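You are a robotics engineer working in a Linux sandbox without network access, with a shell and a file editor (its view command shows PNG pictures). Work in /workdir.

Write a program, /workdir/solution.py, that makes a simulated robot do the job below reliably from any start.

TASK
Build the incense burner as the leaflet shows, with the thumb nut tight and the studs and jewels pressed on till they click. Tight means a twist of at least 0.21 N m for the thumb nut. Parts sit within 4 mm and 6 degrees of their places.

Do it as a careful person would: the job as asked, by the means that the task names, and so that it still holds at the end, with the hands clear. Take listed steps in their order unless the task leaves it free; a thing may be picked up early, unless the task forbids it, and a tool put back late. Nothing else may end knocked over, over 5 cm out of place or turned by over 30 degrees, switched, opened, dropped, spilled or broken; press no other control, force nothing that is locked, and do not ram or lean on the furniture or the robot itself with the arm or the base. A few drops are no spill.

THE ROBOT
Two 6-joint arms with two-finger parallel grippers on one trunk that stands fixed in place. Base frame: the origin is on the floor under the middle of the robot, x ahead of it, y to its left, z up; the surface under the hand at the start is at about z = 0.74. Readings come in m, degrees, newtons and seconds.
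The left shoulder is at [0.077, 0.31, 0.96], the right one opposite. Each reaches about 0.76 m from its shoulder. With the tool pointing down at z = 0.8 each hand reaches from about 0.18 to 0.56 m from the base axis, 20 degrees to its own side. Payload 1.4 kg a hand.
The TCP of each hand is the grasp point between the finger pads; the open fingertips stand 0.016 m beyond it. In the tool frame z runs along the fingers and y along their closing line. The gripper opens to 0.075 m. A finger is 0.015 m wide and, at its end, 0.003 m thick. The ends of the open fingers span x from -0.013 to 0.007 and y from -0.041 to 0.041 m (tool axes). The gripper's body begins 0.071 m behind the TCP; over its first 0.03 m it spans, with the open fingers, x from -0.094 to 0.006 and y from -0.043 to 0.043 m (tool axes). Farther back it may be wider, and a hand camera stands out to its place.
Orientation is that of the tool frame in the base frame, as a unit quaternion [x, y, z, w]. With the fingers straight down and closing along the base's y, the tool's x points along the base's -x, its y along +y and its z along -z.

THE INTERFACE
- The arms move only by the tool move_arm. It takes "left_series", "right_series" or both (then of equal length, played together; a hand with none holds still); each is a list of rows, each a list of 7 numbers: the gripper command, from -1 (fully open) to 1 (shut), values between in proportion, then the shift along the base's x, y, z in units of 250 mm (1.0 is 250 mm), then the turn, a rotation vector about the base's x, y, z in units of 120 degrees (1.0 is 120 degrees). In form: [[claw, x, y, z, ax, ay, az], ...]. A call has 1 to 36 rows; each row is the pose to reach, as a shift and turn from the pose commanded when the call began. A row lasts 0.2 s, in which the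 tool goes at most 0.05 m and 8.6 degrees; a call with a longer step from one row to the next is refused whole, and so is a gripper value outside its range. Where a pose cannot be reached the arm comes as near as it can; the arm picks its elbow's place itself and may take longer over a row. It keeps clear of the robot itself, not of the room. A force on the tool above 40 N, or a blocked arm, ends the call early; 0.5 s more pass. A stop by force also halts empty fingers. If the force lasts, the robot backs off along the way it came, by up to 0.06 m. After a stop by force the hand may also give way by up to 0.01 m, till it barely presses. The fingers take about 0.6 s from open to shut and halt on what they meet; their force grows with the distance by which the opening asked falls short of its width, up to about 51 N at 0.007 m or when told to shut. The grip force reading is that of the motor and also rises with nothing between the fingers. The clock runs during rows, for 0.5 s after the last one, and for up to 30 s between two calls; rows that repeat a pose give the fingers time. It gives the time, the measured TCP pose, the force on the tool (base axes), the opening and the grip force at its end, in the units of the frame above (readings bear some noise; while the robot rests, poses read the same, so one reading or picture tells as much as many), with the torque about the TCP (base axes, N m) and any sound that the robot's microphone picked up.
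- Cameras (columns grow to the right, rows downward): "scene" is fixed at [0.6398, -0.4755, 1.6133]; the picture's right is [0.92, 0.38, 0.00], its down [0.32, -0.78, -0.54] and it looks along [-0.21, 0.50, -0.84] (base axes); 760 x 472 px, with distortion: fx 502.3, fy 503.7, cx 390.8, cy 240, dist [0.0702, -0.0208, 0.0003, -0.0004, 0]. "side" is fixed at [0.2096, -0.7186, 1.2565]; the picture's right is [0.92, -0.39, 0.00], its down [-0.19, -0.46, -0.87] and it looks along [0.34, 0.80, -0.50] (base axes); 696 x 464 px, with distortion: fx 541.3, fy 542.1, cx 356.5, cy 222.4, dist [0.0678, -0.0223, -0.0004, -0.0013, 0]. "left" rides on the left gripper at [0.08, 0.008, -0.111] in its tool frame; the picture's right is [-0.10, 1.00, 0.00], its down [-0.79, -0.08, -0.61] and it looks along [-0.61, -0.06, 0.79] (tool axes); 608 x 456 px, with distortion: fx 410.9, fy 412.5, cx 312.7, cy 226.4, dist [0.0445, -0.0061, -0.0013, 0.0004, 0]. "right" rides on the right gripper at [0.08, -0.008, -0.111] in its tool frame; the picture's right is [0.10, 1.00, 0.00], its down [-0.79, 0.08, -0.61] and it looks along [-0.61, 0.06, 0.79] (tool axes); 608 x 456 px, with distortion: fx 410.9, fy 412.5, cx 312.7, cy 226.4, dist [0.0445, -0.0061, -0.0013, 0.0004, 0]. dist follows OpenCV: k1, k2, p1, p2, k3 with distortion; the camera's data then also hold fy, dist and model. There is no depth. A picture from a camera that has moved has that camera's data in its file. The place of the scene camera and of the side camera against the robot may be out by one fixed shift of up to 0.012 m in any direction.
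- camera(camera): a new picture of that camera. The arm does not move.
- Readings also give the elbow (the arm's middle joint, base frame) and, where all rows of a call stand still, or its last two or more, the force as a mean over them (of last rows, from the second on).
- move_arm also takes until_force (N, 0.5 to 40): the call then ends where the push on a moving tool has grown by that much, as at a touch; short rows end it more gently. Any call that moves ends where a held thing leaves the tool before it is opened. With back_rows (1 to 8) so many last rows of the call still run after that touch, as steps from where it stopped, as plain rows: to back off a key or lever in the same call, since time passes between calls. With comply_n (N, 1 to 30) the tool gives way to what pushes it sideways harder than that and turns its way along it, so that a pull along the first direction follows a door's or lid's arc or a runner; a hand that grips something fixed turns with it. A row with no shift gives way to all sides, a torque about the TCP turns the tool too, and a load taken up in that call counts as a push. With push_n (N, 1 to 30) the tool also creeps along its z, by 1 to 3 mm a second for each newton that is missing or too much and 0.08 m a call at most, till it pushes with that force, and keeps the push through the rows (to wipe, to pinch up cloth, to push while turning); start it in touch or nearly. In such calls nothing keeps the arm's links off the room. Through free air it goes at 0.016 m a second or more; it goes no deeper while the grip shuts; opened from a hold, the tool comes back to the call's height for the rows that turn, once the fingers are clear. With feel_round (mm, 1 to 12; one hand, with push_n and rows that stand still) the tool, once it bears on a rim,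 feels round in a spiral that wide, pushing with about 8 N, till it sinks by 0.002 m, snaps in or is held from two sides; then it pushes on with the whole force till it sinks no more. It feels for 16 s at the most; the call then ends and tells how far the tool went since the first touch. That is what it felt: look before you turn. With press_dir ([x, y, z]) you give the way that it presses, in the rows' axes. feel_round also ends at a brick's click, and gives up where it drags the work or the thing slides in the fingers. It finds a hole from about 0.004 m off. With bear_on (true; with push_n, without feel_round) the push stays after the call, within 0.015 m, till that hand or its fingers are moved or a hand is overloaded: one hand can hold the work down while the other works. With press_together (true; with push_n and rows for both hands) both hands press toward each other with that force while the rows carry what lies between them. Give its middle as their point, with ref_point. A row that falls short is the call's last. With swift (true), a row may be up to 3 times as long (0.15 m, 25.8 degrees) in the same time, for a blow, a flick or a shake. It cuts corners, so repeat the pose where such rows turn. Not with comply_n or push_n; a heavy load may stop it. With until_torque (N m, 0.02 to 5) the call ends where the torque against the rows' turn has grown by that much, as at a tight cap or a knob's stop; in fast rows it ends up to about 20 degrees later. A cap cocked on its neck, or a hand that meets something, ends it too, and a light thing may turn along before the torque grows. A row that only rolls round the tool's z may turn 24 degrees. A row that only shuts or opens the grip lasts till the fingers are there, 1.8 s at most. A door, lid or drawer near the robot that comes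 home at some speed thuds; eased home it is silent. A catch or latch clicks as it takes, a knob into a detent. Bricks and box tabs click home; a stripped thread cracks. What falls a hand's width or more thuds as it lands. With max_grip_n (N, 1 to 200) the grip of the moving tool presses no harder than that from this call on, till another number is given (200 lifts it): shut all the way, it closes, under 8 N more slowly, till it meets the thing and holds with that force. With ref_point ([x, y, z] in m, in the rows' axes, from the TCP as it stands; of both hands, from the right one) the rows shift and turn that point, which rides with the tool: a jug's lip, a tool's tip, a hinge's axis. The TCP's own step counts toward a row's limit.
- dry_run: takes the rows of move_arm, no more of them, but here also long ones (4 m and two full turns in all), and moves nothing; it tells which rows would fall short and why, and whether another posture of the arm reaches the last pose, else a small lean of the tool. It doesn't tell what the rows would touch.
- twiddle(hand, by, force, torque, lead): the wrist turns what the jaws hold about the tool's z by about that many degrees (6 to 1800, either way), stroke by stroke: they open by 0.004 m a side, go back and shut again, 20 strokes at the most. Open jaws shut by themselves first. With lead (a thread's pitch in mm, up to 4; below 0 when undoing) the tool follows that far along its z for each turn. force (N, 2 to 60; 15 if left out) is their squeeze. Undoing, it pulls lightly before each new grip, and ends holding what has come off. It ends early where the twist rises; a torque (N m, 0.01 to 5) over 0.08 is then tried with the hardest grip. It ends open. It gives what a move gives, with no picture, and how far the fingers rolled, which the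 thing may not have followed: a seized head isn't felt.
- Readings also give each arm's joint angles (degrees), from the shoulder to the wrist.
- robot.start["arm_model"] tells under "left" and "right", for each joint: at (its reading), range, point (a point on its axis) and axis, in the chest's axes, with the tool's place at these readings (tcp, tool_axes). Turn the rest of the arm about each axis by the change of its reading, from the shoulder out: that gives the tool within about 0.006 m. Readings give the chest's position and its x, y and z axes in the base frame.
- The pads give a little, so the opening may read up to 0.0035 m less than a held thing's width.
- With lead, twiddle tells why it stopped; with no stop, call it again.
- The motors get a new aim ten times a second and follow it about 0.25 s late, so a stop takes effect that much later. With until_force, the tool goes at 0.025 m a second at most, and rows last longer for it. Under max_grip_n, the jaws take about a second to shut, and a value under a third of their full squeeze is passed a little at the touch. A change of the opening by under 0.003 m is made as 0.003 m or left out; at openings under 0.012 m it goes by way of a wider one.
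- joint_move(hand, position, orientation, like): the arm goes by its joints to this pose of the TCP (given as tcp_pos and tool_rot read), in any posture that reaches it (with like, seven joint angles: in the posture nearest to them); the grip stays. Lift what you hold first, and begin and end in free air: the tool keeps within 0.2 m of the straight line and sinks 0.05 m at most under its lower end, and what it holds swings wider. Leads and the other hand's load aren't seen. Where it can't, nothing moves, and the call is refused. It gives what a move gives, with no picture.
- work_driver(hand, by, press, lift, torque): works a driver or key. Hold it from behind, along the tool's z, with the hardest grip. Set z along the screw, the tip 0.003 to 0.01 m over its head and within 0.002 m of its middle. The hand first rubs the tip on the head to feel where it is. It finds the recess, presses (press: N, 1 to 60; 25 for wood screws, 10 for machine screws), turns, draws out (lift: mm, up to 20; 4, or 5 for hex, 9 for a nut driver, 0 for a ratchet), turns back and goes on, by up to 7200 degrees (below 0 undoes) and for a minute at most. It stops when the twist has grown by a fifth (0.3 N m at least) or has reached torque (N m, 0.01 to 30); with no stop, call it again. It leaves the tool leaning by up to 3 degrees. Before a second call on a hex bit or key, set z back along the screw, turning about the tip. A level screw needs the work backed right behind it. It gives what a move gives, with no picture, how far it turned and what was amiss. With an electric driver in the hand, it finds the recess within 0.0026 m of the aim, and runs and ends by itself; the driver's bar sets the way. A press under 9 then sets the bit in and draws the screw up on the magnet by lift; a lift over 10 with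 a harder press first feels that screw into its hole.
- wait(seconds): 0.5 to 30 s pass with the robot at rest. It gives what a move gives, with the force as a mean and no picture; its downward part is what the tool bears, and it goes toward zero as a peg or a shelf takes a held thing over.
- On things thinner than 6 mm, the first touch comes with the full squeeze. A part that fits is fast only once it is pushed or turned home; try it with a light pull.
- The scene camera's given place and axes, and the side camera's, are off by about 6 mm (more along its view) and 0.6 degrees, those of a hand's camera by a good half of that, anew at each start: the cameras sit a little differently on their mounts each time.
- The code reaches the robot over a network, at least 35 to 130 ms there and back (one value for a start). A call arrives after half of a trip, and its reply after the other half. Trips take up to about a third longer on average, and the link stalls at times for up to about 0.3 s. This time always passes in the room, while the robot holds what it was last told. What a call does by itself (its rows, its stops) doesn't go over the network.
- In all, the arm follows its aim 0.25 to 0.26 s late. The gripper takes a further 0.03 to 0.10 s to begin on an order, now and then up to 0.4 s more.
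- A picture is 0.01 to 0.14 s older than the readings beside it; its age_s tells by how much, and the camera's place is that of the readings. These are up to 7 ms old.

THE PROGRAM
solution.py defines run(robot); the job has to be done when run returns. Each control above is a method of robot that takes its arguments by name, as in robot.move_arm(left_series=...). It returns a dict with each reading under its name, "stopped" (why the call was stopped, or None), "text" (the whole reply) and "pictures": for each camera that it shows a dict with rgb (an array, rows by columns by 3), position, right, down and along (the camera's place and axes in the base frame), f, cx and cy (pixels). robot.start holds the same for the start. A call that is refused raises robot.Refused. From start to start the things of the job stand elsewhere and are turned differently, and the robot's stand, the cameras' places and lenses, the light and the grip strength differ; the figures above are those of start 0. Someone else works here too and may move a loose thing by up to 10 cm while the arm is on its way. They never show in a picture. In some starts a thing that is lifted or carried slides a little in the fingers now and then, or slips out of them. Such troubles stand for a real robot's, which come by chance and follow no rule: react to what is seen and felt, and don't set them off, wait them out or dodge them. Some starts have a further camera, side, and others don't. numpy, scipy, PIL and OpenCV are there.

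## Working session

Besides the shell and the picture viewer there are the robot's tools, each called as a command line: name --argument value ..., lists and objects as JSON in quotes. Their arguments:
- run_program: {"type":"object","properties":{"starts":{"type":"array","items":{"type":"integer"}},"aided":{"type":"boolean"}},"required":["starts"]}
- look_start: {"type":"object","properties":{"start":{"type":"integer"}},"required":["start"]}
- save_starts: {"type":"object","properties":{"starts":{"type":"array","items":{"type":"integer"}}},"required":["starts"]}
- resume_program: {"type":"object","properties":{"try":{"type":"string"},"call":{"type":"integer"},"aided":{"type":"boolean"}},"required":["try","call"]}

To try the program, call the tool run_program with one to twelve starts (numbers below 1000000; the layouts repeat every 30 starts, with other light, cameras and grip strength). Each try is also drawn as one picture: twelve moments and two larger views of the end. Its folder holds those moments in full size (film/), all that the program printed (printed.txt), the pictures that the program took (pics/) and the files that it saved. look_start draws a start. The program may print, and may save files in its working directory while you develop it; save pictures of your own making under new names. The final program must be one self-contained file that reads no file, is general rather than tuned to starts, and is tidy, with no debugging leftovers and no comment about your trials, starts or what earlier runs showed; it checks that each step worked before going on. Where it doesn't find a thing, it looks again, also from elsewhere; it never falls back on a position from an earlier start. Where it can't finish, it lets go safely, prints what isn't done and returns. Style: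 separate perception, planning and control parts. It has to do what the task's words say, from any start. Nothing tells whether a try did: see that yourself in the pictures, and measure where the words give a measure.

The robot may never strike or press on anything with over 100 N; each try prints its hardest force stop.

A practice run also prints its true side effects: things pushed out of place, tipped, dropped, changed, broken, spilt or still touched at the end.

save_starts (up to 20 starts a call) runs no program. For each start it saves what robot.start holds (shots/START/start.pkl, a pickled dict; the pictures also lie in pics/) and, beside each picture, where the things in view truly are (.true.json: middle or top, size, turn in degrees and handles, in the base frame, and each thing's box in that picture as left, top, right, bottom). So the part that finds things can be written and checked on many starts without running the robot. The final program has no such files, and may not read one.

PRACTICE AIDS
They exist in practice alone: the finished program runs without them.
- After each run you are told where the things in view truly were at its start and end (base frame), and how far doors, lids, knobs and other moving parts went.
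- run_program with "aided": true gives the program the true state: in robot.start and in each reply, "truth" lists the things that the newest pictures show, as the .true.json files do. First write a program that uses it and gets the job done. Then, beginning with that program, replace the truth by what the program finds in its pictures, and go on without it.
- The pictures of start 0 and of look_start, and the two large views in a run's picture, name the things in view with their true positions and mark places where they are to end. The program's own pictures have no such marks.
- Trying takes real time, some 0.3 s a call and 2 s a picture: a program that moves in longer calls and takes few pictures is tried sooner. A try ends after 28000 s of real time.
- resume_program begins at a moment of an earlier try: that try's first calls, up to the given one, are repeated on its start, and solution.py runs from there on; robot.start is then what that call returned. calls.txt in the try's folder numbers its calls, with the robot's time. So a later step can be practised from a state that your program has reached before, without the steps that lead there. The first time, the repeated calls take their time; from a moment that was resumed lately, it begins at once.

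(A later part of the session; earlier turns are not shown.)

View /workdir/dev/v.png

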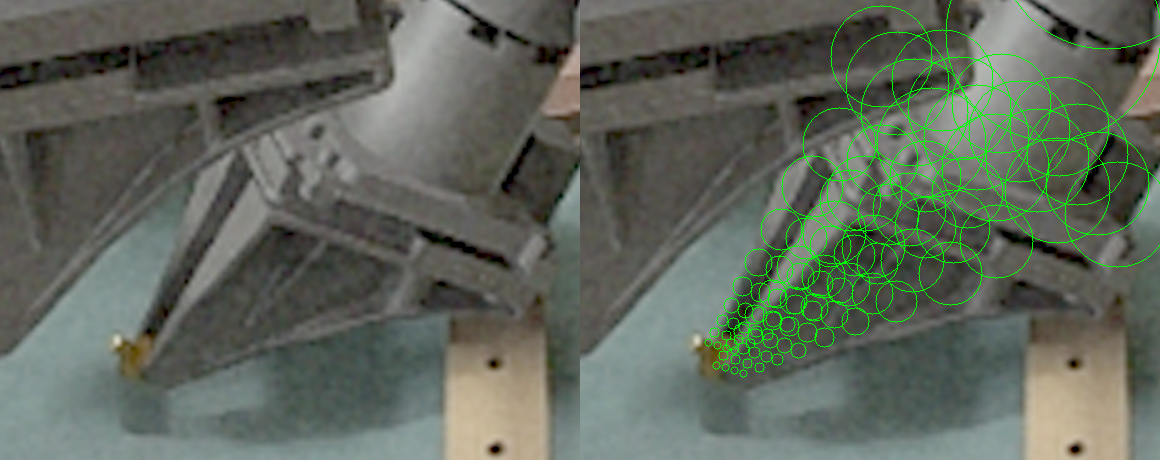

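```bash
cd /workdir && wc -l src/*.py && cat src/d_robot.py
```

```text
   145 src/a_geometry.py
   202 src/b_shapes.py
    44 src/c_parts.py
   163 src/d_robot.py
   255 src/e_picture.py
   172 src/f_detect.py
   147 src/g_belief.py
   332 src/h_world.py
   139 src/i_routes.py
   341 src/j_plans.py
   174 src/k_arms.py
   280 src/l_skills.py
   361 src/m_fitting.py
   244 src/n_job.py
  2999 total
# =============================================================================
# The robot's model
# =============================================================================

SIDES = {'left': 1, 'right': -1}
OTHER = {'left': 'right', 'right': 'left'}
FULL_GAP = 75 * MM
PAD = np.array([0, 0, 11]) * MM
ARM_GUARD = 38 * MM  # the robot keeps its arms this far apart, all but the fingers
BODY_GUARD = 18 * MM  # and this far from its body

# Joints: base turn, shoulder, elbow, wrist pitch, wrist yaw, wrist roll.
JOINT_LOW = np.array([-100.0, -60, 22, -88, -80, -118])
JOINT_HIGH = np.array([100.0, 118, 172, 88, 80, 118])
SHOULDER_OUT, UPPER_ARM, WRIST_LINK = 0.02, 0.264, 0.074
FOREARM, FOREARM_KINK = math.hypot(0.245, 0.06), math.atan2(0.06, 0.245)
WRIST_TO_TCP = np.array([0.044, 0.0, 0.1663])
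LINK_MASSES = np.array([0.0, 1.2, 0.85, 0.46, 0.35, 0.6])
JOINT_STIFFNESS = np.array([80.0, 80, 80, 10, 10, 10])  # N m per radian of the motors
JOINT_SAG = np.array([0.04, 0.04, 0.06, 0.5, 0.8, 0.5])  # degrees per N m behind the encoders

# What a hand's camera sees of one finger's outline; y counts from the pad.
FINGER_OUTLINE = np.array([(-31.1, 0.8, -13.0), (-5.6, -0.2, 15.0), (5.5, 0.15, 16.3), (6.3, 2.6, 16.7),
                           (6.35, 7.5, -11.3), (6.5, 20.7, -43.4)]) * MM
FINGER_BASE = np.array([(6, 2, -71), (6, 25, -71), (6, 24, -52), (-60, 2, -55), (-60, 24, -58)]) * MM


def arm_base(side):
    return np.array([0.06, 0.3 * SIDES[side], 0.96])


def joints_from_reading(side, angles):
    sign = -SIDES[side]
    return np.array([sign * angles[0], angles[1], angles[3], angles[4], sign * (90 - angles[5]), sign * angles[6]])


def arm_chain(side, joints):
    """The tool's pose, a point on each joint's axis, and those axes."""
    turn, shoulder, elbow, pitch, yaw, roll = np.radians(joints)
    out = np.array([math.cos(turn), math.sin(turn), 0.0])
    across = np.array([-out[1], out[0], 0.0])

    def slanting(angle):
        return out * math.sin(angle) + UP * math.cos(angle)

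    link, link_up = slanting(shoulder + elbow + pitch), slanting(shoulder + elbow + pitch - math.pi / 2)
    points = np.cumsum([arm_base(side), out * SHOULDER_OUT, slanting(shoulder) * UPPER_ARM,
                        slanting(shoulder + elbow - FOREARM_KINK) * FOREARM, link * WRIST_LINK, 0 * UP], 0)
    z, level_y = link * math.cos(yaw) + across * math.sin(yaw), across * math.cos(yaw) - link * math.sin(yaw)
    tool = np.eye(4)
    tool[:3, 0] = level_y * math.sin(roll) - link_up * math.cos(roll)
    tool[:3, 1] = level_y * math.cos(roll) + link_up * math.sin(roll)
    tool[:3, 2] = z
    tool[:3, 3] = points[5] + tool[:3, :3] @ WRIST_TO_TCP
    return tool, points, np.array([UP, across, across, across, link_up, z])


def tool_pose(side, joints):
    return arm_chain(side, joints)[0]


def arm_jacobian(side, joints):
    tool, points, axes = arm_chain(side, joints)
    return np.concatenate([np.cross(axes, tool[:3, 3] - points), axes], 1).T


def solve_joints(side, tool, margin=0.0):
    """Joint angles for a tool pose, or None if they come nearer than `margin` to a limit."""
    x, y, z = tool[:3, 3] - tool[:3, :3] @ WRIST_TO_TCP - arm_base(side)
    turn = math.atan2(y, x)
    c, s = math.cos(turn), math.sin(turn)
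    sideways = tool[1, :3] * c - tool[0, :3] * s
    yaw = math.asin(max(-1.0, min(1.0, sideways[2])))
    roll = math.atan2(sideways[0], sideways[1])
    dip = math.atan2(-tool[2, 2], tool[0, 2] * c + tool[1, 2] * s)
    reach, rise = math.hypot(x, y) - SHOULDER_OUT - WRIST_LINK * math.cos(dip), z + WRIST_LINK * math.sin(dip)
    cosine = (reach ** 2 + rise ** 2 - UPPER_ARM ** 2 - FOREARM ** 2) / (2 * UPPER_ARM * FOREARM)
    if abs(cosine) > 1:
        return None
    bend = math.acos(cosine)
    shoulder = math.atan2(reach, rise) - math.atan2(FOREARM * math.sin(bend), UPPER_ARM + FOREARM * cosine)
    elbow = bend + FOREARM_KINK
    joints = np.degrees([turn, shoulder, elbow, dip + math.pi / 2 - shoulder - elbow, yaw, roll])
    return joints if joint_margin(joints) >= margin else None


def joint_margin(joints):
    return min((joints - JOINT_LOW).min(), (JOINT_HIGH - joints).min())


def tool_attitude(azimuth, tilt):
    """Fingers down, then swung forward by `tilt`; the camera is behind them, seen along `azimuth`."""
    return turn_z(azimuth) @ turn_y(180 - tilt)


def leaning(side, joints, force):
    """The joints' aim with which the pads, kept where `joints` bring them, push with a force."""
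    pad = tool_pose(side, joints)[:3, :3] @ PAD
    torques = arm_jacobian(side, joints).T @ np.concatenate([force, np.cross(pad, force)])
    return joints + np.degrees(torques / JOINT_STIFFNESS) + JOINT_SAG * torques


def gravity_torques(side, joints):
    tool, points, axes = arm_chain(side, joints)
    centres = np.array([points[0], (points[1] + points[2]) / 2, (points[2] + points[3]) / 2, points[4],
                        apply(tool, [-0.044, 0, -0.136]), apply(tool, [-0.024, 0, -0.076])])
    weights = np.outer(LINK_MASSES, -9.81 * UP)
    return np.array([axes[j] @ np.cross(centres[j:] - points[j], weights[j:]).sum(0) for j in range(6)])


def _finger_balls():
    balls = []
    for z, back in ((14.8, -4.5), (11, -8), (6.5, -12), (1, -16.5), (-6, -22), (-15, -28), (-27, -36), (-43, -46),
                    (-59, -54)):
        radius = np.interp(-z, [-16, 11, 43, 59], [1.3, 3.75, 10.3, 12])
        count = math.ceil((6.4 - radius - back) / (1.3 * radius + 2)) + 1
        balls += [(x, radius, z, radius) for x in np.linspace(6.4 - radius, back, count)]
    return np.array(balls) * MM


# The hand as balls (x, y, z, radius): one finger, then its rail, motor, and camera on its stalk.
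FINGER_BALLS = _finger_balls()
FINGERS = 2 * len(FINGER_BALLS)
PALM_BALLS = np.array([(x, y, -87, 17) for x in (-10, -33, -56, -79) for y in (-33, -11, 11, 33)]
                      + [(-44, 0, z, 35) for z in (-125, -160)]
                      + [(12, 0, -148, 11), (34, 0, -141, 11), (56, 0, -134, 11), (86, 0, -121, 28)]) * MM


def hand_balls(gap, guard=0.0):
    finger = FINGER_BALLS + [0, gap / 2, 0, 0]
    return np.concatenate([finger, finger * [1, -1, 1, 1], PALM_BALLS + [0, 0, 0, guard]])


def link_balls(points, axes):
    """Balls round the elbow, the forearm, the wrist and the motor that stands out from it."""
    centres = np.concatenate([np.linspace(points[2], points[3], 6), np.linspace(points[3], points[4], 3)[1:],
                              [points[4] + 0.055 * axes[4]]])
    return np.column_stack([centres, np.full(len(centres), 0.045)])


def carried(pose, balls):
    return np.column_stack([apply(pose, balls[:, :3]), balls[:, 3]])


def arm_balls(side, joints, gap):
    tool, points, axes = arm_chain(side, joints)
    return np.concatenate([carried(tool, hand_balls(gap)), link_balls(points, axes)])


def body_distance(points):
    """From the robot's platform and shoulders."""
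    (x, y, z), base = points.T, arm_base('left')
    platform = np.hypot(np.maximum(x - 0.146, 0), np.maximum(np.abs(z - 0.835) - 0.025, 0))
    shoulders = np.maximum(np.hypot(x - base[0], np.abs(y) - base[1]), z - base[2]) - 0.045
    return np.minimum(platform, shoulders)


def body_room(side, joints, gap):
    """How much nearer to its own body the robot would let an arm's aim come."""
    balls = arm_balls(side, joints, gap)
    return (body_distance(balls[:, :3]) - balls[:, 3]).min() - BODY_GUARD
```

```bash
cd /workdir && cat src/j_plans.py
```

```text
# =============================================================================
# Planning: grasps, seats, and ways to bring a part to its seat
# =============================================================================

HOVER = 35 * MM
STRAINED = 6.0  # the cost from which a move is better made another way
FINGER_CORNERS = FINGER_OUTLINE[[0, 1, 3]] * [1, 0, 1]


class Grasp:
    """A way to hold a part: the tool's pose in the part's frame, and the side from which the hand comes."""

    def __init__(self, tool, away, width, cost, seats, inside):
        self.tool, self.away, self.width, self.cost, self.seats, self.inside = tool, away, width, cost, seats, inside

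    def opened(self, play):
        return min(self.width + (-play if self.inside else play), FULL_GAP)

    def spun(self, spin):
        return Grasp(spin @ self.tool, spin[:3, :3] @ self.away, self.width, self.cost, self.seats, self.inside)


def grasps(width, floor, tilts, place=np.eye(4), spins=(0,), cost=0.0, seats=True, inside=False):
    """Grasps on the z axis of `place`, fingertips at `floor`; `tilts` are the least, the best and the most."""
    found = []
    for spin, tilt in itertools.product(spins, range(tilts[0], tilts[2] + 1, 5)):
        attitude = tool_attitude(spin, tilt) @ shift(*-PAD)
        tool = place @ shift(z=floor * MM - apply(attitude, FINGER_CORNERS)[:, 2].min()) @ attitude
        found.append(Grasp(tool, place[:3, 2], width * MM, cost + ((tilt - tilts[1]) / 25) ** 2, seats, inside))
    return found


def all_round(width, height):
    """Grasps from every side on the diameter at that height, for a part that has fallen over."""
    attitudes = {tilt: tool_attitude(0, tilt) for tilt in range(-165, 195, 15)}
    return [Grasp(at_mm(0, 0, height) @ attitude @ shift(*-PAD) @ at_mm(0, 0, -back), -attitude[:3, 2], width * MM,
                  abs(tilt - 15) / 40 + back / 3, False, False) for tilt, attitude in attitudes.items() for back in (0, 3)]


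GRASPS = {
    'foot': grasps(11.8, 123, (0, 15, 45)) + grasps(5.8, 154, (0, 15, 45), cost=3.0),
    'stud': grasps(13.8, 2.7, (15, 25, 35)) + grasps(4.4, 3.8, (-40, 5, 90), turn_y(180), seats=False),
    'jewel': grasps(15.8, 2.5, (0, 10, 30)) + grasps(15.8, 2.5, (-25, 10, 50), cost=0.1, seats=False),
    'band': grasps(37.6, 2, (-35, -5, 50)),
    'bead': grasps(47.6, 9, (-35, -5, 50)),
    'neck': grasps(55.4, 11, (-35, -5, 50)),
    'capital': grasps(47, 12.5, (-25, 0, 50)),
    'washer': grasps(25.8, 1.2, (-25, 0, 50)),
    'nut': grasps(28.4, 5.5, (0, 0, 0)) + grasps(28.4, 4, (5, 5, 50), seats=False),
    'body': grasps(7.7, -20, (5, 20, 55), at_mm(0, 38.5, 89.6) @ turn_x(-6.4), (0, 180)),
    'liner': (grasps(41, 17, (10, 20, 45), inside=True)
              + grasps(30.4, -6, (0, 20, 60), at_mm(-38, 0, 35.5), cost=1.0, seats=False)),
    'grate': grasps(12.6, 9, (5, 20, 50)),
    'lid': grasps(17.4, 34, (0, 15, 55), spins=range(0, 90, 15)),
}
RESCUE_GRASPS = {
    'stud': all_round(13.8, 3.7), 'jewel': all_round(15.8, 4), 'band': all_round(37.6, 5), 'bead': all_round(47.6, 16),
    'neck': all_round(26, 4) + all_round(55.4, 19), 'nut': all_round(28.4, 10.5) + all_round(12, 2),
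    'capital': all_round(47, 18), 'liner': all_round(53, 12), 'grate': all_round(12.6, 15) + all_round(42, 1),
    'lid': all_round(17.4, 41) + all_round(52, 4),
}


class Seat:
    """Where a part belongs on another thing or, with no base, on the table.

    The part is brought to `rise` above it, meets its peg or hole at `gate` above it,
    has `play` to either side once it is on, and is pushed on with `force` at the most.
    """

    STEEPEST_PUSH = 16  # from the vertical; a flatter push would slide the foot

    def __init__(self, name, base, local, rise, gate=0.0, play=0.0, force=0.0, spins=None):
        self.name, self.base, self.local = name, base, local
        self.rise, self.gate, self.play, self.force = rise, gate, play, force
        self.spins = spins or spins_of(SHAPES[name])

    @property
    def pose(self):
        return self.local if self.base is None else self.base.pose @ self.local

    @property
    def away(self):
        return UP if self.base is None else self.pose[:3, 2]

    def push(self, force):
        return -force * (turn_z(heading(self.away)) @ turn_y(min(angle_between(self.away, UP), self.STEEPEST_PUSH)))[:3, 2]

    def error(self, thing):
        """How a thing is off the seat, as a twist in the seat's axes."""
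        return twist_between(np.eye(4), thing.shape.alike(inverse(self.pose) @ thing.pose, np.eye(4)))


class Option:
    """A planned move with its cost; it is false where no move was found."""

    def __init__(self, cost=math.inf, **details):
        self.cost = cost
        self.__dict__.update(details)

    def __bool__(self):
        return bool(self.cost < math.inf)

    def then(self, cost, **details):
        return Option(**{**self.__dict__, **details, 'cost': self.cost + cost})


def cheapest(options):
    return min(options, key=lambda option: option.cost, default=Option())


def cheapest_after(options, extra_cost):
    """The cheapest option once a further, dearly computed cost is added."""
    best = Option()
    for option in sorted(options, key=lambda o: o.cost):
        if option.cost >= best.cost:
            break
        best = cheapest([best, option.then(extra_cost(option))])
    return best


def pick_rise(thing):
    return 60 * MM if thing.name == 'foot' else HOVER


def spins_of(shape):
    return [turn_z(angle) for angle in range(0, 360, shape.period or 15)]


def along_pads(tool, direction):
    return unit(direction - tool[:3, 1] * (direction @ tool[:3, 1]))


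def gap_cost(gap):
    return math.inf if gap < 1.5 * MM else (max(0.0, 7 - gap / MM) / 3) ** 2 + (max(0.0, 16 - gap / MM) / 16) ** 2


class Planner:
    def __init__(self, world, room):
        self.world, self.room = world, room
        self.random = np.random.default_rng(0)
        self.unrest = 0.0  # chance costs, so that what has failed is not done the same way again

    def obstacles(self, side, but=(), other_joints=PARKED):
        return Obstacles(self.world, self.room, side, but, other_joints)

    def posture_cost(self, side, *tools):
        hand = self.world.hands[side]
        to_model, cost = inverse(hand.stand), 0.0
        for tool in tools:
            joints = solve_joints(side, to_model @ tool, -10)
            if joints is None:
                return math.inf
            joints = joints - hand.offsets
            margins = np.minimum(joints - JOINT_LOW, JOINT_HIGH - joints)
            if margins.min() < 3:
                return math.inf
            cost = max(cost, ((np.maximum([15, 15, 30, 18, 20, 20] - margins, 0) / 13) ** 2).sum()
                       + (joints[4] / 60) ** 2 + (joints[5] / 110) ** 2)
        return cost

    def line_of_sight(self, side, tool):
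        """Balls from the hand's camera to its fingertips."""
        points = np.linspace(self.world.cameras[side].local[:3, 3], PAD, 16)[:-1]
        return carried(tool, np.column_stack([points, np.linspace(1, 5, len(points)) * MM]))

    def crowding_cost(self, obstacles, seat, tool, lift, gap):
        """What it costs that things, or the robot's body, are near the hand on its way along `lift` and as it pushes."""
        hand, joints, push = obstacles.hand, obstacles.hand.joints_for(tool), seat.push(seat.force)
        balls = hand.balls(joints, gap)
        balls[FINGERS:, 3] += 6 * MM
        if seat.base is None:
            balls = np.concatenate([balls, self.line_of_sight(hand.side, tool)])
        if (balls[:, 2] - balls[:, 3]).min() < TABLE_Z - 0.8 * MM:
            return math.inf
        heights = np.linspace(5 * MM, norm(lift), 2 + int(norm(lift) / 0.025))
        swept = np.concatenate([balls + np.append(unit(lift) * height, 0) for height in heights])
        aims = [hand.joints_for(moved(tool, lift))] + [leaning(hand.side, joints, share * push) for share in (0, 0.5, 1)]
        return gap_cost(obstacles.gaps(swept).min()) + gap_cost(min(body_room(hand.side, aim, gap) for aim in aims) / 2)

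    def station(self, obstacles, seat, grasp, play):
        """The best of a shape's like-looking spins for a hand to work at a seat."""
        options, pose, away = [], seat.pose, seat.away
        for spin in seat.spins:
            tool = pose @ spin @ grasp.tool
            lift = along_pads(tool, away) * seat.rise
            cost = self.posture_cost(obstacles.hand.side, tool, moved(tool, lift)) + (tool[:3, 1] @ away / 0.6) ** 2
            options.append(Option(cost + self.unrest * self.random.random(), spin=spin, tool=tool, lift=lift))
        return cheapest_after(options, lambda o: self.crowding_cost(obstacles, seat, o.tool, o.lift, grasp.opened(play)))

    def picks(self, thing, pose=None):
        """All ways to take a thing from the table, where it is or where it might be put."""
        lying = Seat(thing.name, None, thing.pose if pose is None else pose, pick_rise(thing))
        rescues = RESCUE_GRASPS.get(thing.name, []) if lying.pose[2, 2] < 0.9 else []

        def feasible(choice):
            for side in SIDES:
                obstacles = self.obstacles(side, [thing])
                for grasp in choice:
                    station = self.station(obstacles, lying, grasp, 14 * MM)
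                    if station:
                        yield Option(station.cost + grasp.cost, thing=thing, side=side, grasp=grasp.spun(station.spin))
        return list(feasible(GRASPS[thing.name])) or list(feasible(rescues))

    def can_take(self, thing, side, grasp):
        hand = self.world.hands[side]
        joints = hand.joints_for(thing.pose @ grasp.tool, -2)
        return joints is not None and self.obstacles(side, [thing]).gaps(hand.balls(joints)).min() > -2 * MM

    def setting(self, thing, side, grasp, seat):
        if seat.base is not None and not grasp.seats:
            return Option()
        return self.station(self.obstacles(side, self.world.riders(thing)), seat, grasp, 8 * MM)

    def carry(self, picks, seat):
        """The best way for one hand to take a thing and set it on a seat."""
        return cheapest_after(picks, lambda p: self.setting(p.thing, p.side, p.grasp, seat).cost).then(0, seat=seat)

    def meeting(self, thing, side, held, seat, samples=2500):
        """Where one hand can pass a thing to the other, so that this one can set it on the seat."""
        taker, pairs = OTHER[side], []
        for grasp in GRASPS[thing.name]:
            cost = grasp.cost + self.setting(thing, taker, grasp, seat).cost
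            for spun in map(grasp.spun, spins_of(thing.shape)) if cost < math.inf else ():
                relative = inverse(held.tool) @ spun.tool
                if held.width < 20 * MM and norm(apply(relative, PAD) - PAD) < 9 * MM:
                    continue
                gap = ball_gaps(carried(relative, hand_balls(spun.width, ARM_GUARD)),
                                hand_balls(held.opened(3 * MM), ARM_GUARD)).min()
                pairs.append(Option(cost + gap_cost(gap + 2 * MM) + 0.5 * relative[1, 1] ** 2, grasp=spun))
        least = cheapest(pairs).cost
        pairs = [pair for pair in pairs if pair.cost < least + 1.2]
        options, to_part = [], inverse(held.tool)
        low = [self.room.near + 0.06, -0.2, 0.80, 10, 20, -115]
        high = [0.52, 0.2, 1.05, 110, 100, 115]
        for x, y, z, inward, tilt, roll in self.random.uniform(low, high, (samples if pairs else 0, 6)):
            giving = shift(x, y, z) @ tool_attitude(-inward * SIDES[side], tilt) @ turn_z(roll)
            cost = self.posture_cost(side, giving, moved(giving, (giving @ to_part)[:3, :3] @ held.away * HOVER))
            for pair in self.random.choice(pairs, 4) if cost < 2.5 else ():
                pose = giving @ to_part
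                taking, lift = pose @ pair.grasp.tool, pose[:3, :3] @ pair.grasp.away * HOVER
                options.append(pair.then(cost + self.posture_cost(taker, taking, moved(taking, lift)) + 7 * (z - 0.8),
                                         giving=giving, taking=taking, lift=lift))
        around = {each: self.obstacles(each, [thing]) for each in SIDES}

        def crowding(option):
            stops = [(side, option.giving), (side, moved(option.giving, -option.lift)),
                     (taker, option.taking), (taker, moved(option.taking, option.lift))]
            gaps = [around[each].clearance(self.world.hands[each].joints_for(tool)) for each, tool in stops]
            return gap_cost(min(gaps) - 12 * MM)
        return cheapest_after(options, crowding)

    def pass_over(self, picks, seat):
        """The best way to take a thing with one hand and set it on a seat with the other."""
        firsts = [cheapest(p for p in picks if p.side == side and p.grasp.away[2] < 0) for side in SIDES]
        best = cheapest_after(firsts, lambda p: self.meeting(p.thing, p.side, p.grasp, seat, 600).cost)
        return best.then(0, seat=seat)

    def free_spots(self, thing, sides, keep_clear=(), wanted=5):
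        """Clear places on the table that are handy for these arms."""
        radius = thing.shape.radius
        spots = np.array([cell for cell in self.world.cells[::2, ::2].reshape(-1, 3)
                          if self.room.holds(cell[0], cell[1], radius + 0.02)])
        taken = np.concatenate([cloud_balls(t.shape, t.pose) for t in [*self.world.things, *keep_clear] if t is not thing])
        gaps = ball_gaps(np.column_stack([spots * [1, 1, 0], np.full(len(spots), radius)]), taken * [1, 1, 0, 0])
        costs = (np.maximum(0.06 - gaps, 0) / 0.03) ** 2 + 1e3 * (gaps < 0.025)
        for side in sides:
            costs += ((np.linalg.norm((spots - arm_base(side))[:, :2], axis=1) - 0.36) / 0.1) ** 2
        costs += 2 * np.linalg.norm(spots - thing.middle, axis=1)
        chosen = []
        for index in np.argsort(costs)[:np.count_nonzero(costs < 1e3)]:
            if len(chosen) < wanted and all(norm(spots[index] - other) > 0.05 for other in chosen):
                chosen.append(spots[index])
        return [spot * [1, 1, 0] for spot in chosen]

    def table_seats(self, thing, spots):
        yaws = range(0, thing.shape.period or 1, 30)
        return [Seat(thing.name, None, moved(resting(thing.shape, USUAL_TILTS.get(thing.name, (0,))[0], yaw), spot), HOVER)
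                for spot in spots for yaw in yaws]

    def makeshift(self, thing, side, grasp, spots):
        """The best way to let a held thing go just over the table, hanging as nearly right way up as it can."""
        options, usual = [], USUAL_TILTS.get(thing.name, (0,))[0]
        for spot, tilt in itertools.product(spots, range(-30, 61, 15)):
            pose = tool_attitude(heading(spot - arm_base(side)), tilt) @ thing.local
            depth = max(-apply(pose, thing.shape.cloud)[:, 2].min(), 18 * MM)
            seat = Seat(thing.name, None, moved(pose, spot + UP * (TABLE_Z + depth)), HOVER, spins=[np.eye(4)])
            options.append(self.setting(thing, side, grasp, seat).then(abs(angle_between(pose[:3, 2], UP) - usual) / 10))
        return cheapest(options).then(0, side=side)

    def straight(self, picks, seat):
        return self.carry(picks, seat) or self.pass_over(picks, seat)

    def relay(self, thing, picks, seat):
        """The best way to put a thing down where it can then be taken to its seat."""
        options = []
        for sides in (['left'], ['right'], SIDES):
            for stop in self.table_seats(thing, self.free_spots(thing, sides, wanted=2)):
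                options.append(self.straight(picks, stop))
        return cheapest_after(options, lambda o: self.straight(self.picks(thing, o.seat.pose), seat).cost)

    def reaches(self, seat):
        """Whether either hand could work at a seat without strain; one that faces the robot is too poorly seen."""
        return seat.away[0] > -0.4 and any(
            grasp.cost + self.station(self.obstacles(side), seat, grasp, 8 * MM).cost < STRAINED
            for side in SIDES for grasp in GRASPS[seat.name] if grasp.seats)

    def viewpoint(self, point, sides):
        """Where one of these hands has a near view of a point."""
        options = []
        for side, turn, tilt, distance in itertools.product(sides, (-50, -25, 0, 25, 50), (0, 15, 30, 45), (0.11, 0.18)):
            azimuth = heading(point - arm_base(side)) + turn
            tool = shift(*point) @ tool_attitude(azimuth, tilt) @ shift(0.46 * distance - 0.03, 0, -distance)
            cost = self.posture_cost(side, tool) + 10 * distance + (tilt / 40) ** 2 + self.unrest * self.random.random()
            options.append(Option(cost, side=side, tool=tool))
        return cheapest_after(options, lambda o: gap_cost(
            self.obstacles(o.side).clearance(self.world.hands[o.side].joints_for(o.tool)) - 0.02))

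    def site(self, foot, hemmed_in):
        """Where the foot is handy for both arms, with the loose parts that lie in the way there."""
        others = list(filter(self.world.is_loose, self.world.things))
        clouds = [apply(t.pose, t.shape.cloud) for t in others]
        half, nut = foot.shape.high[0], at_mm(0, 0, 180) @ GRASPS['nut'][0].tool
        options = []
        for x, y in self.world.cells[..., :2].reshape(-1, 2):
            reaches = {side: norm((arm_base(side) - [x, y, 0])[:2]) for side in SIDES}
            nearer = min(reaches, key=reaches.get)
            if reaches[nearer] < 0.44 and self.room.holds(x, y, half + 0.015):
                pose = shift(x, y, TABLE_Z)
                gaps = [np.abs(cloud[:, :2] - [x, y]).max(1).min() - half for cloud in clouds]
                in_the_way = [t for t, gap in zip(others, gaps) if gap < (0.02 if t.name in GRASPS else 0.012)]
                if all(t.name in GRASPS for t in in_the_way) and all(
                        gap > 0.06 for t, gap in zip(others, gaps) if t in hemmed_in):
                    cost = 0.6 * self.posture_cost(nearer, pose @ turn_z(heading(pose[:3, 3] - arm_base(nearer))) @ nut)
                    cost += (max(0.0, reaches[OTHER[nearer]] - 0.42) / 0.07) ** 2 + 0.5 * len(in_the_way)
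                    cost += sum(max(0.0, 0.04 - gap) for gap in gaps if gap > 0.02) / 0.08 + 2 * max(0.0, -y)
                    cost += (max(0.0, 0.385 - x) / 0.025) ** 2
                    options.append(Option(cost, pose=pose, in_the_way=in_the_way))
        return cheapest(options)
```

```bash
cd /workdir && cat src/k_arms.py src/l_skills.py
```

```text
# =============================================================================
# Control: the arms
# =============================================================================


class Setback(Exception):
    """Something did not go as planned; the step can be tried again."""


def eased(count):
    u = np.arange(1, count + 1) / count
    return 0.3 * u + 0.7 * u * u * (3 - 2 * u)


class Arms:
    """Turns true poses into rows for the robot, and books its readings and pictures in the world."""

    ROW_SHIFT, ROW_TURN, ROWS = 0.045, math.radians(8), 18

    def __init__(self, robot, world):
        self.robot, self.world = robot, world
        self.read = {}
        self._book(robot.start)
        self.aim, self.commanded = dict(self.read), dict(self.read)
        self.push = {side: np.zeros(3) for side in SIDES}
        self.gap_asked = {side: hand.gap for side, hand in world.hands.items()}

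    def _listen(self, reply):
        for line in re.findall(r'heard.*', reply.get('text', '')):
            for sound in re.findall(r'snap|click|pop', line):
                self.world.hear(sound)
        return reply

    def _book(self, reply):
        self.reply = self._listen(reply)
        for side in SIDES:
            self.read[side] = pose_from_reading(reply[f'{side}_tcp_pos'], reply[f'{side}_tool_rot'])
            joints = solve_joints(side, self.read[side], -20)
            if joints is None:
                joints = joints_from_reading(side, reply[f'{side}_joint angles'])
            self.world.read_arm(side, joints, reply[f'{side}_finger_gap'])

    def _row_share(self, a, b):
        step = twist_between(a, b)
        return max(norm(step[:3]) / self.ROW_SHIFT, norm(step[3:]) / self.ROW_TURN)

    def _spaced(self, pose_at, least=1):
        """Poses along a path given over 0..1, near enough to each other for rows."""
        count = least
        while True:
            poses = [pose_at(u) for u in eased(count)]
            share = max(map(self._row_share, [pose_at(0.0)] + poses, poses))
            if share <= 1:
                return poses
            count = math.ceil(count * share)

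    def _toward(self, side, aim, least=1):
        start = self.aim[side]
        twist = twist_between(start, aim)
        return self._spaced(lambda u: twisted(start, u * twist), least)

    def _stages(self, side, aims, pushes):
        """Yields a command for each row, with the aim and the push that it serves."""
        last = self.commanded[side]
        for aim, push in zip(aims, pushes):
            joints = solve_joints(side, aim, -20) if push.any() else None
            command = aim if joints is None else tool_pose(side, leaning(side, joints, push))
            for share in np.linspace(0, 1, 2 + int(self._row_share(last, command) - 0.01))[1:]:
                yield twisted(last, share * twist_between(last, command)), aim, push
            last = command

    def send(self, side, aims, pushes=None, **options):
        claw = float(np.clip(1 - 2 * self.gap_asked[side] / FULL_GAP, -1, 1))
        stages = list(self._stages(side, aims, pushes or [self.push[side]] * len(aims)))
        for first in range(0, len(stages), self.ROWS):
            chunk = stages[first:first + self.ROWS]
            commands = [self.commanded[side]] + [stage[0] for stage in chunk]
            rows = [[claw] + (twist_between(commands[0], pose) / spread(250, 120)).tolist() for pose in commands[1:]]
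            try:
                self._book(self.robot.move_arm(**{f'{side}_series': rows}, **options))
            except self.robot.Refused as refusal:
                raise Setback(f'a move was refused ({refusal})') from refusal
            self.commanded[side], self.aim[side], self.push[side] = chunk[-1]
            if self.reply['stopped']:
                self._start_afresh(side)
                raise Setback(f'the {side} arm was stopped ({self.reply["stopped"]})')
            for row, short in re.findall(r'row (\d+):.*?short by ([\d.]+) m', self.reply['text'])[-1:]:
                before, missed = commands[int(row) - 1:int(row) + 1]
                back = twist_between(missed, before)
                self.commanded[side] = twisted(missed, back * min(1.0, float(short) / (norm(back[:3]) + 1e-6)))
                _, self.aim[side], self.push[side] = chunk[int(row) - 1]
                raise Setback(f'the {side} arm falls short of its aim')

    def _start_afresh(self, side):
        self.aim[side] = self.commanded[side] = self.read[side]
        self.push[side] = np.zeros(3)

    def glide(self, side, aim, rows=1):
        aims = self._toward(side, aim, rows)
        self.send(side, aims + aims[-1:])

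    def bear(self, side, force, aim=None):
        """Eases the push of the pads on what they touch up or down to a force."""
        twist = twist_between(self.aim[side], self.aim[side] if aim is None else aim)
        shares = (0.2, 0.4, 0.6, 0.8, 1, 1, 1)
        self.send(side, [twisted(self.aim[side], u * twist) for u in shares],
                  [self.push[side] * (1 - u) + force * u for u in shares])

    def follow(self, side, route):
        """Goes through free air, by way of the postures of a route."""
        if self._row_share(self.commanded[side], self.read[side]) > 0.25:
            self._start_afresh(side)
        start, aims = self.world.hands[side].joints, []
        for a, b in zip([start] + route, route):
            aims += self._spaced(lambda u: tool_pose(side, a + (b - a) * u), 2)
        self.send(side, aims + aims[-1:])
        if self._row_share(self.commanded[side], self.read[side]) > 1.2:
            self._start_afresh(side)
            raise Setback(f'the {side} arm has not arrived')

    def relax(self, side):
        """Takes the strain off whatever the hand touches."""
        self.glide(side, self.read[side], 2)

    def joints_for(self, side, pose):
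        joints = self.world.hands[side].joints_for(pose, -2)
        if joints is None:
            raise Setback(f'a pose is out of the {side} arm\'s reach')
        return joints

    def aim_for(self, side, pose, gain=1.0):
        """The present aim, moved by what the tool is off a pose."""
        return twisted(self.aim[side], gain * twist_between(self.read[side], tool_pose(side, self.joints_for(side, pose))))

    def nudge(self, side, pose, gain=1.0):
        aim = self.aim_for(side, pose, gain)
        self.glide(side, aim, 1 + int(norm(aim[:3, 3] - self.aim[side][:3, 3]) / 0.012))

    def settle(self, side, pose, axis, sideways, lengthways, tries=8):
        """Nudges until the tool rests near enough to a pose, across and along an axis, or is blocked."""
        needed = self.aim_for(side, pose)
        for attempt in range(tries):
            error = twist_between(self.world.hands[side].pose, pose)
            along = error[:3] @ axis
            if abs(along) < lengthways and norm(error[:3] - along * axis) < sideways and norm(error[3:]) < 0.02:
                break
            if attempt and norm(self.aim[side][:3, 3] - needed[:3, 3]) > 12 * MM:
                break
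            self.nudge(side, pose, 0.75 if attempt else 1.0)

    def turn(self, side, axis, angle, **options):
        """Turns the tool about the z axis of a pose, as far as the arm allows, with the push that it has."""
        hand, postures = self.world.hands[side], []
        for each in np.linspace(0, angle, 2 + int(abs(angle) / 7)):
            joints = hand.joints_for(axis @ turn_z(each) @ inverse(axis) @ hand.pose, 3)
            if joints is None and postures:
                break
            postures.append(hand.joints if joints is None else joints)
        lead = twist_between(tool_pose(side, postures[0]), self.aim[side])
        self.send(side, [twisted(tool_pose(side, joints), lead) for joints in postures[1:] + postures[-1:]], **options)

    def set_gap(self, side, gap, **options):
        self.gap_asked[side] = gap
        self.send(side, [self.aim[side]] * 2, **options)

    def picture(self, name, data=None):
        picture = Picture(name, data or self._listen(self.robot.camera(camera=name))['pictures'][name])
        if name in SIDES:
            known = self.world.cameras.get(name)
            mount = known.local if known else inverse(self.read[name]) @ picture.nominal
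            picture.mask_fingers(mount, self.world.hands[name].gap)
        return picture


# =============================================================================
# Control: looking, picking, passing and laying down
# =============================================================================

# Postures of the left arm from which its camera sees its half of the table; the right arm's are their mirror images.
SURVEY_POSTURES = np.array([(-10, -15, 118, 77, 0, 0), (-23, -7, 111, 60, 0, 52), (0, 11, 92, 77, 0, 0),
                            (3, 23, 76, 66, 0, -27), (7, 2, 103, 60, 0, -53), (-8, 20, 81, 79, 0, -83),
                            (-36, 2, 102, 75, 0, -81)], float)


class Load:
    """What a hand holds, how, and at which reading of its gap."""

    def __init__(self, thing, grasp, gap):
        self.thing, self.gap, self.planned, self.tries = thing, gap, grasp, 0

    @property
    def grasp(self):
        grasp = self.planned.spun(np.eye(4))
        grasp.tool = inverse(self.thing.local)
        return grasp


class Skills:
    def __init__(self, robot):
        self.world = World()
        self.arms = Arms(robot, self.world)
        self.planner = Planner(self.world, Room(self.world))
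        self.loads = {}
        self.ways_out = {}  # for a hand that is at work: the way it came, where from, and with what gap
        self.lost_at, self.foot_astray = np.array([0.4, 0.0, TABLE_Z]), False

    def free_sides(self):
        return [side for side in SIDES if side not in self.loads]

    def go(self, side, joints):
        route = plan_route(self.planner.obstacles(side, other_joints=None), joints)
        if route is None:
            raise Setback(f'there is no clear way for the {side} arm')
        self.arms.follow(side, route)

    def go_to(self, side, pose):
        self.go(side, self.arms.joints_for(side, pose))

    def park(self, side):
        if joint_distance(self.world.hands[side].joints, PARKED) > 0.04:
            self.go(side, PARKED)

    def come_to(self, side, tool, lift, gap):
        """Goes to where the straight way to a pose begins."""
        self.go_to(side, moved(tool, lift))
        self.ways_out[side] = unit(lift), moved(tool, lift), gap

    def back_off(self, side):
        arms, hand, (away, start, gap) = self.arms, self.world.hands[side], self.ways_out[side]
        if arms.push[side].any():
            arms.bear(side, np.zeros(3))
        if side not in self.loads and arms.gap_asked[side] != gap:
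            arms.relax(side)
            arms.set_gap(side, gap)
        height = (start - hand.pose)[:3, 3] @ away
        if height > 5 * MM:
            straight = moved(hand.pose, away * height)
            joints = arms.joints_for(side, start if hand.joints_for(straight) is None else straight)
            arms.glide(side, tool_pose(side, joints), 2 + int(height / 0.015))
        del self.ways_out[side]

    def survey(self):
        world, arms = self.world, self.arms
        shots = {name: arms.picture(name, data) for name, data in arms.robot.start['pictures'].items()}
        for side in SIDES:
            first = shots.pop(side)
            arms.gap_asked[side] = 35 * MM
            arms.follow(side, [PARKED])
            second = arms.picture(side)
            world.add_camera(first, find_mount([(p, p.finger_gap) for p in (first, second)], first.mount))
            arms.set_gap(side, 5 * MM)
        for name, picture in shots.items():
            world.add_camera(picture)
        self.scan('scene')
        for side, sign in SIDES.items():
            for posture in SURVEY_POSTURES:
                arms.follow(side, [posture * [sign, 1, 1, 1, sign, sign]])
                self.scan(side)
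            arms.follow(side, [PARKED])
        if not world.named('foot'):
            self.search('foot')
        world.foot = world.named('foot')[0]

    def scan(self, name):
        picture = self.arms.picture(name)
        self.world.detect(picture)
        self.world.map_table(picture)
        self.planner.room = Room(self.world)
        return picture

    def view(self, point):
        """Brings a free hand's camera near a point; gives that hand, or None."""
        option = self.planner.viewpoint(point, self.free_sides())
        if not option:
            return None
        self.park(OTHER[option.side])
        self.arms.gap_asked[option.side] = FULL_GAP
        self.go_to(option.side, option.tool)
        return option.side

    def search(self, name, seats=()):
        """Looks from where something was last lost outward, until a part of this kind shows on the table or a seat."""
        world = self.world
        points = [p for p in world.cells[6::14, 4::18].reshape(-1, 3) if self.planner.room.holds(p[0] - 0.05, p[1], -0.1)]
        points.sort(key=lambda p: norm(p - self.lost_at))
        for point in [self.lost_at] + [seat.pose[:3, 3] for seat in seats] + points:
            side = self.view(point)
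            picture = side and self.scan(side)
            if any(world.is_loose(thing) and thing.evidence > 2 for thing in world.named(name)):
                return
            if picture and seats and world.track_foot(picture) and any(world.shows_on(picture, seat) for seat in seats):
                return
        raise Setback(f'no further {name} is to be seen')

    def inspect(self, side, thing):
        """Makes sure that a part which was let go on the work is there, if need be from other sides."""
        for attempt in range(3):
            if side is not None and self.world.track(self.confirm(side, self.world.foot), thing):
                return
            self.planner.unrest += attempt
            side = self.view(thing.middle) if attempt < 2 else None
        self.world.fallen.add(thing.name)
        self.lose(thing)
        raise Setback(f'the {thing.name} is not on its seat')

    def look(self, side, *things):
        picture = self.arms.picture(side)
        return [self.world.track(picture, thing) for thing in things]

    def lose(self, thing):
        self.lost_at = np.append(thing.middle[:2], TABLE_Z)
        if thing is self.world.foot:
            self.world.lay(thing, thing.pose, 5, 5)
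            self.foot_astray = True
        else:
            for each in self.world.riders(thing):
                self.world.forget(each)

    def find_foot(self):
        """Looks for the foot from above with each hand in turn, and with the fixed cameras."""
        world = self.world
        fixed = [name for name in world.cameras if name not in SIDES]
        for side, turn in itertools.product(SIDES, (0, 25, -25)):
            self.park(OTHER[side])
            if side not in self.loads:
                self.arms.gap_asked[side] = 5 * MM if turn else FULL_GAP
            toward = np.clip(heading(world.foot.middle - arm_base(side)), -50, 50)
            self.go(side, PARKED + [toward, 0, 0, 0, 0, turn])
            if any(world.find_foot(self.arms.picture(name)) for name in [side] + fixed):
                self.foot_astray = False
                return
        raise Setback('the foot is not to be seen')

    def confirm(self, side, thing):
        """Makes sure that a thing is where it should be; if not, books what the pictures show instead."""
        world, picture = self.world, self.arms.picture(side)
        if thing is world.foot:
            overview = None if world.track_foot(picture) else self.arms.picture('scene')
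            if overview is None or world.track_foot(overview):
                return picture
            self.foot_astray = not world.find_foot(overview)
        else:
            if world.is_loose(thing):
                world.track(picture, world.foot)
            if world.track(picture, thing):
                return picture
            if world.is_loose(thing):
                self.lose(thing)
                world.detect(picture)
        raise Setback(f'the {thing.name} is not where it was')

    def close_on(self, side, thing, grasp, lift):
        """Brings the open fingers round a thing and shuts them; if the gap is wrong, once more higher or lower."""
        world, arms, hand, away = self.world, self.arms, self.world.hands[side], unit(lift)
        loose = world.is_loose(thing)
        arms.gap_asked[side] = grasp.opened(14 * MM)
        self.come_to(side, thing.pose @ grasp.tool, lift, arms.gap_asked[side])
        picture = self.confirm(side, thing)
        if loose and is_tilted(thing.pose) and world.lies_otherwise(picture, thing):
            raise Setback(f'the {thing.name} lies another way round')
        if loose and not self.planner.can_take(thing, side, grasp):
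            raise Setback(f'the {thing.name} cannot be taken as planned')
        arms.nudge(side, moved(thing.pose @ grasp.tool, away * 10 * MM))
        self.confirm(side, thing)
        arms.settle(side, moved(thing.pose @ grasp.tool, away * 10 * MM), away, 3 * MM, 8 * MM)
        for _ in range(2):
            arms.settle(side, thing.pose @ grasp.tool, away, 1.8 * MM, 1 * MM)
            if norm((thing.pose @ grasp.tool - hand.pose)[:3, 3]) > 5 * MM:
                break
            arms.set_gap(side, FULL_GAP if grasp.inside else 0.0)
            excess = hand.gap - grasp.width
            if abs(excess) < 4 * MM and hand.gap > 1.2 * MM:
                return
            if not loose or grasp.inside:
                break
            self.open_up(side)
            thing.local = moved(thing.local, UP * math.copysign(2.5 * MM, excess))
        if loose:
            world.lay(thing, thing.pose, 4, 20)
        raise Setback(f'the {thing.name} is not in the fingers')

    def take(self, side, thing, grasp, lift):
        hand = self.world.hands[side]
        self.close_on(side, thing, grasp, lift)
        self.world.seize(thing, hand, grasp.tool)
        self.loads[side] = Load(thing, grasp, hand.gap)

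    def pick(self, side, thing, grasp):
        self.park(OTHER[side])
        self.take(side, thing, grasp, along_pads(thing.pose @ grasp.tool, UP) * pick_rise(thing))
        self.look(side, thing)
        self.back_off(side)
        self.look(side, thing)

    def press(self, side, thing, seat):
        """Presses a part ever harder until it clicks, and then opens the fingers while they still bear on it."""
        arms = self.arms
        with contextlib.suppress(Setback):
            for force in np.linspace(14, seat.force, 5):
                if thing not in self.world.clicked:
                    arms.bear(side, seat.push(force), moved(arms.aim[side], -seat.away * MM))
        self.world.touched(side)
        arms.bear(side, seat.push(4))
        if thing in self.world.clicked:
            self.open_up(side)

    def open_up(self, side):
        self.arms.set_gap(side, self.ways_out[side][2])

    def let_go(self, side, onto):
        self.world.belief.attach(self.loads.pop(side).thing, onto)

    def pass_over(self, side, meeting):
        load, taker = self.loads[side], OTHER[side]
        thing = load.thing
        self.go_to(side, meeting.giving)
        self.look(side, thing)
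        load.tries += 1
        self.take(taker, thing, meeting.grasp, thing.pose[:3, :3] @ meeting.grasp.away * HOVER)
        away = thing.pose[:3, :3] @ load.planned.away
        self.ways_out[side] = away, moved(self.world.hands[side].pose, away * HOVER), load.planned.opened(6 * MM)
        del self.loads[side], self.ways_out[taker]
        self.back_off(side)
        self.look(taker, thing)
        self.park(side)

    def lay_down(self, side, setting):
        load = self.loads[side]
        self.park(OTHER[side])
        self.come_to(side, setting.tool, setting.lift, load.grasp.opened(10 * MM))
        goal = setting.tool @ load.thing.local
        self.look(side, load.thing)
        for height in (4 * MM, -3 * MM):
            self.arms.nudge(side, moved(goal @ load.grasp.tool, UP * height))
        self.let_go(side, None)
        self.world.lay(load.thing, load.thing.pose, 3, 3)
        self.back_off(side)
        self.confirm(side, load.thing)

    def recover(self):
        """After a setback: books what has slipped out of the fingers, and brings the hands into free air."""
        for side, load in list(self.loads.items()):
            if load.thing in self.world.clicked:
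                self.let_go(side, self.world.foot)
            elif abs(self.world.hands[side].gap - load.gap) > min(0.6 * load.gap, 5 * MM):
                del self.loads[side]
                self.world.fallen.add(load.thing.name)
                self.lose(load.thing)
        for side in list(self.ways_out):
            self.back_off(side)
        if self.foot_astray:
            self.find_foot()
```

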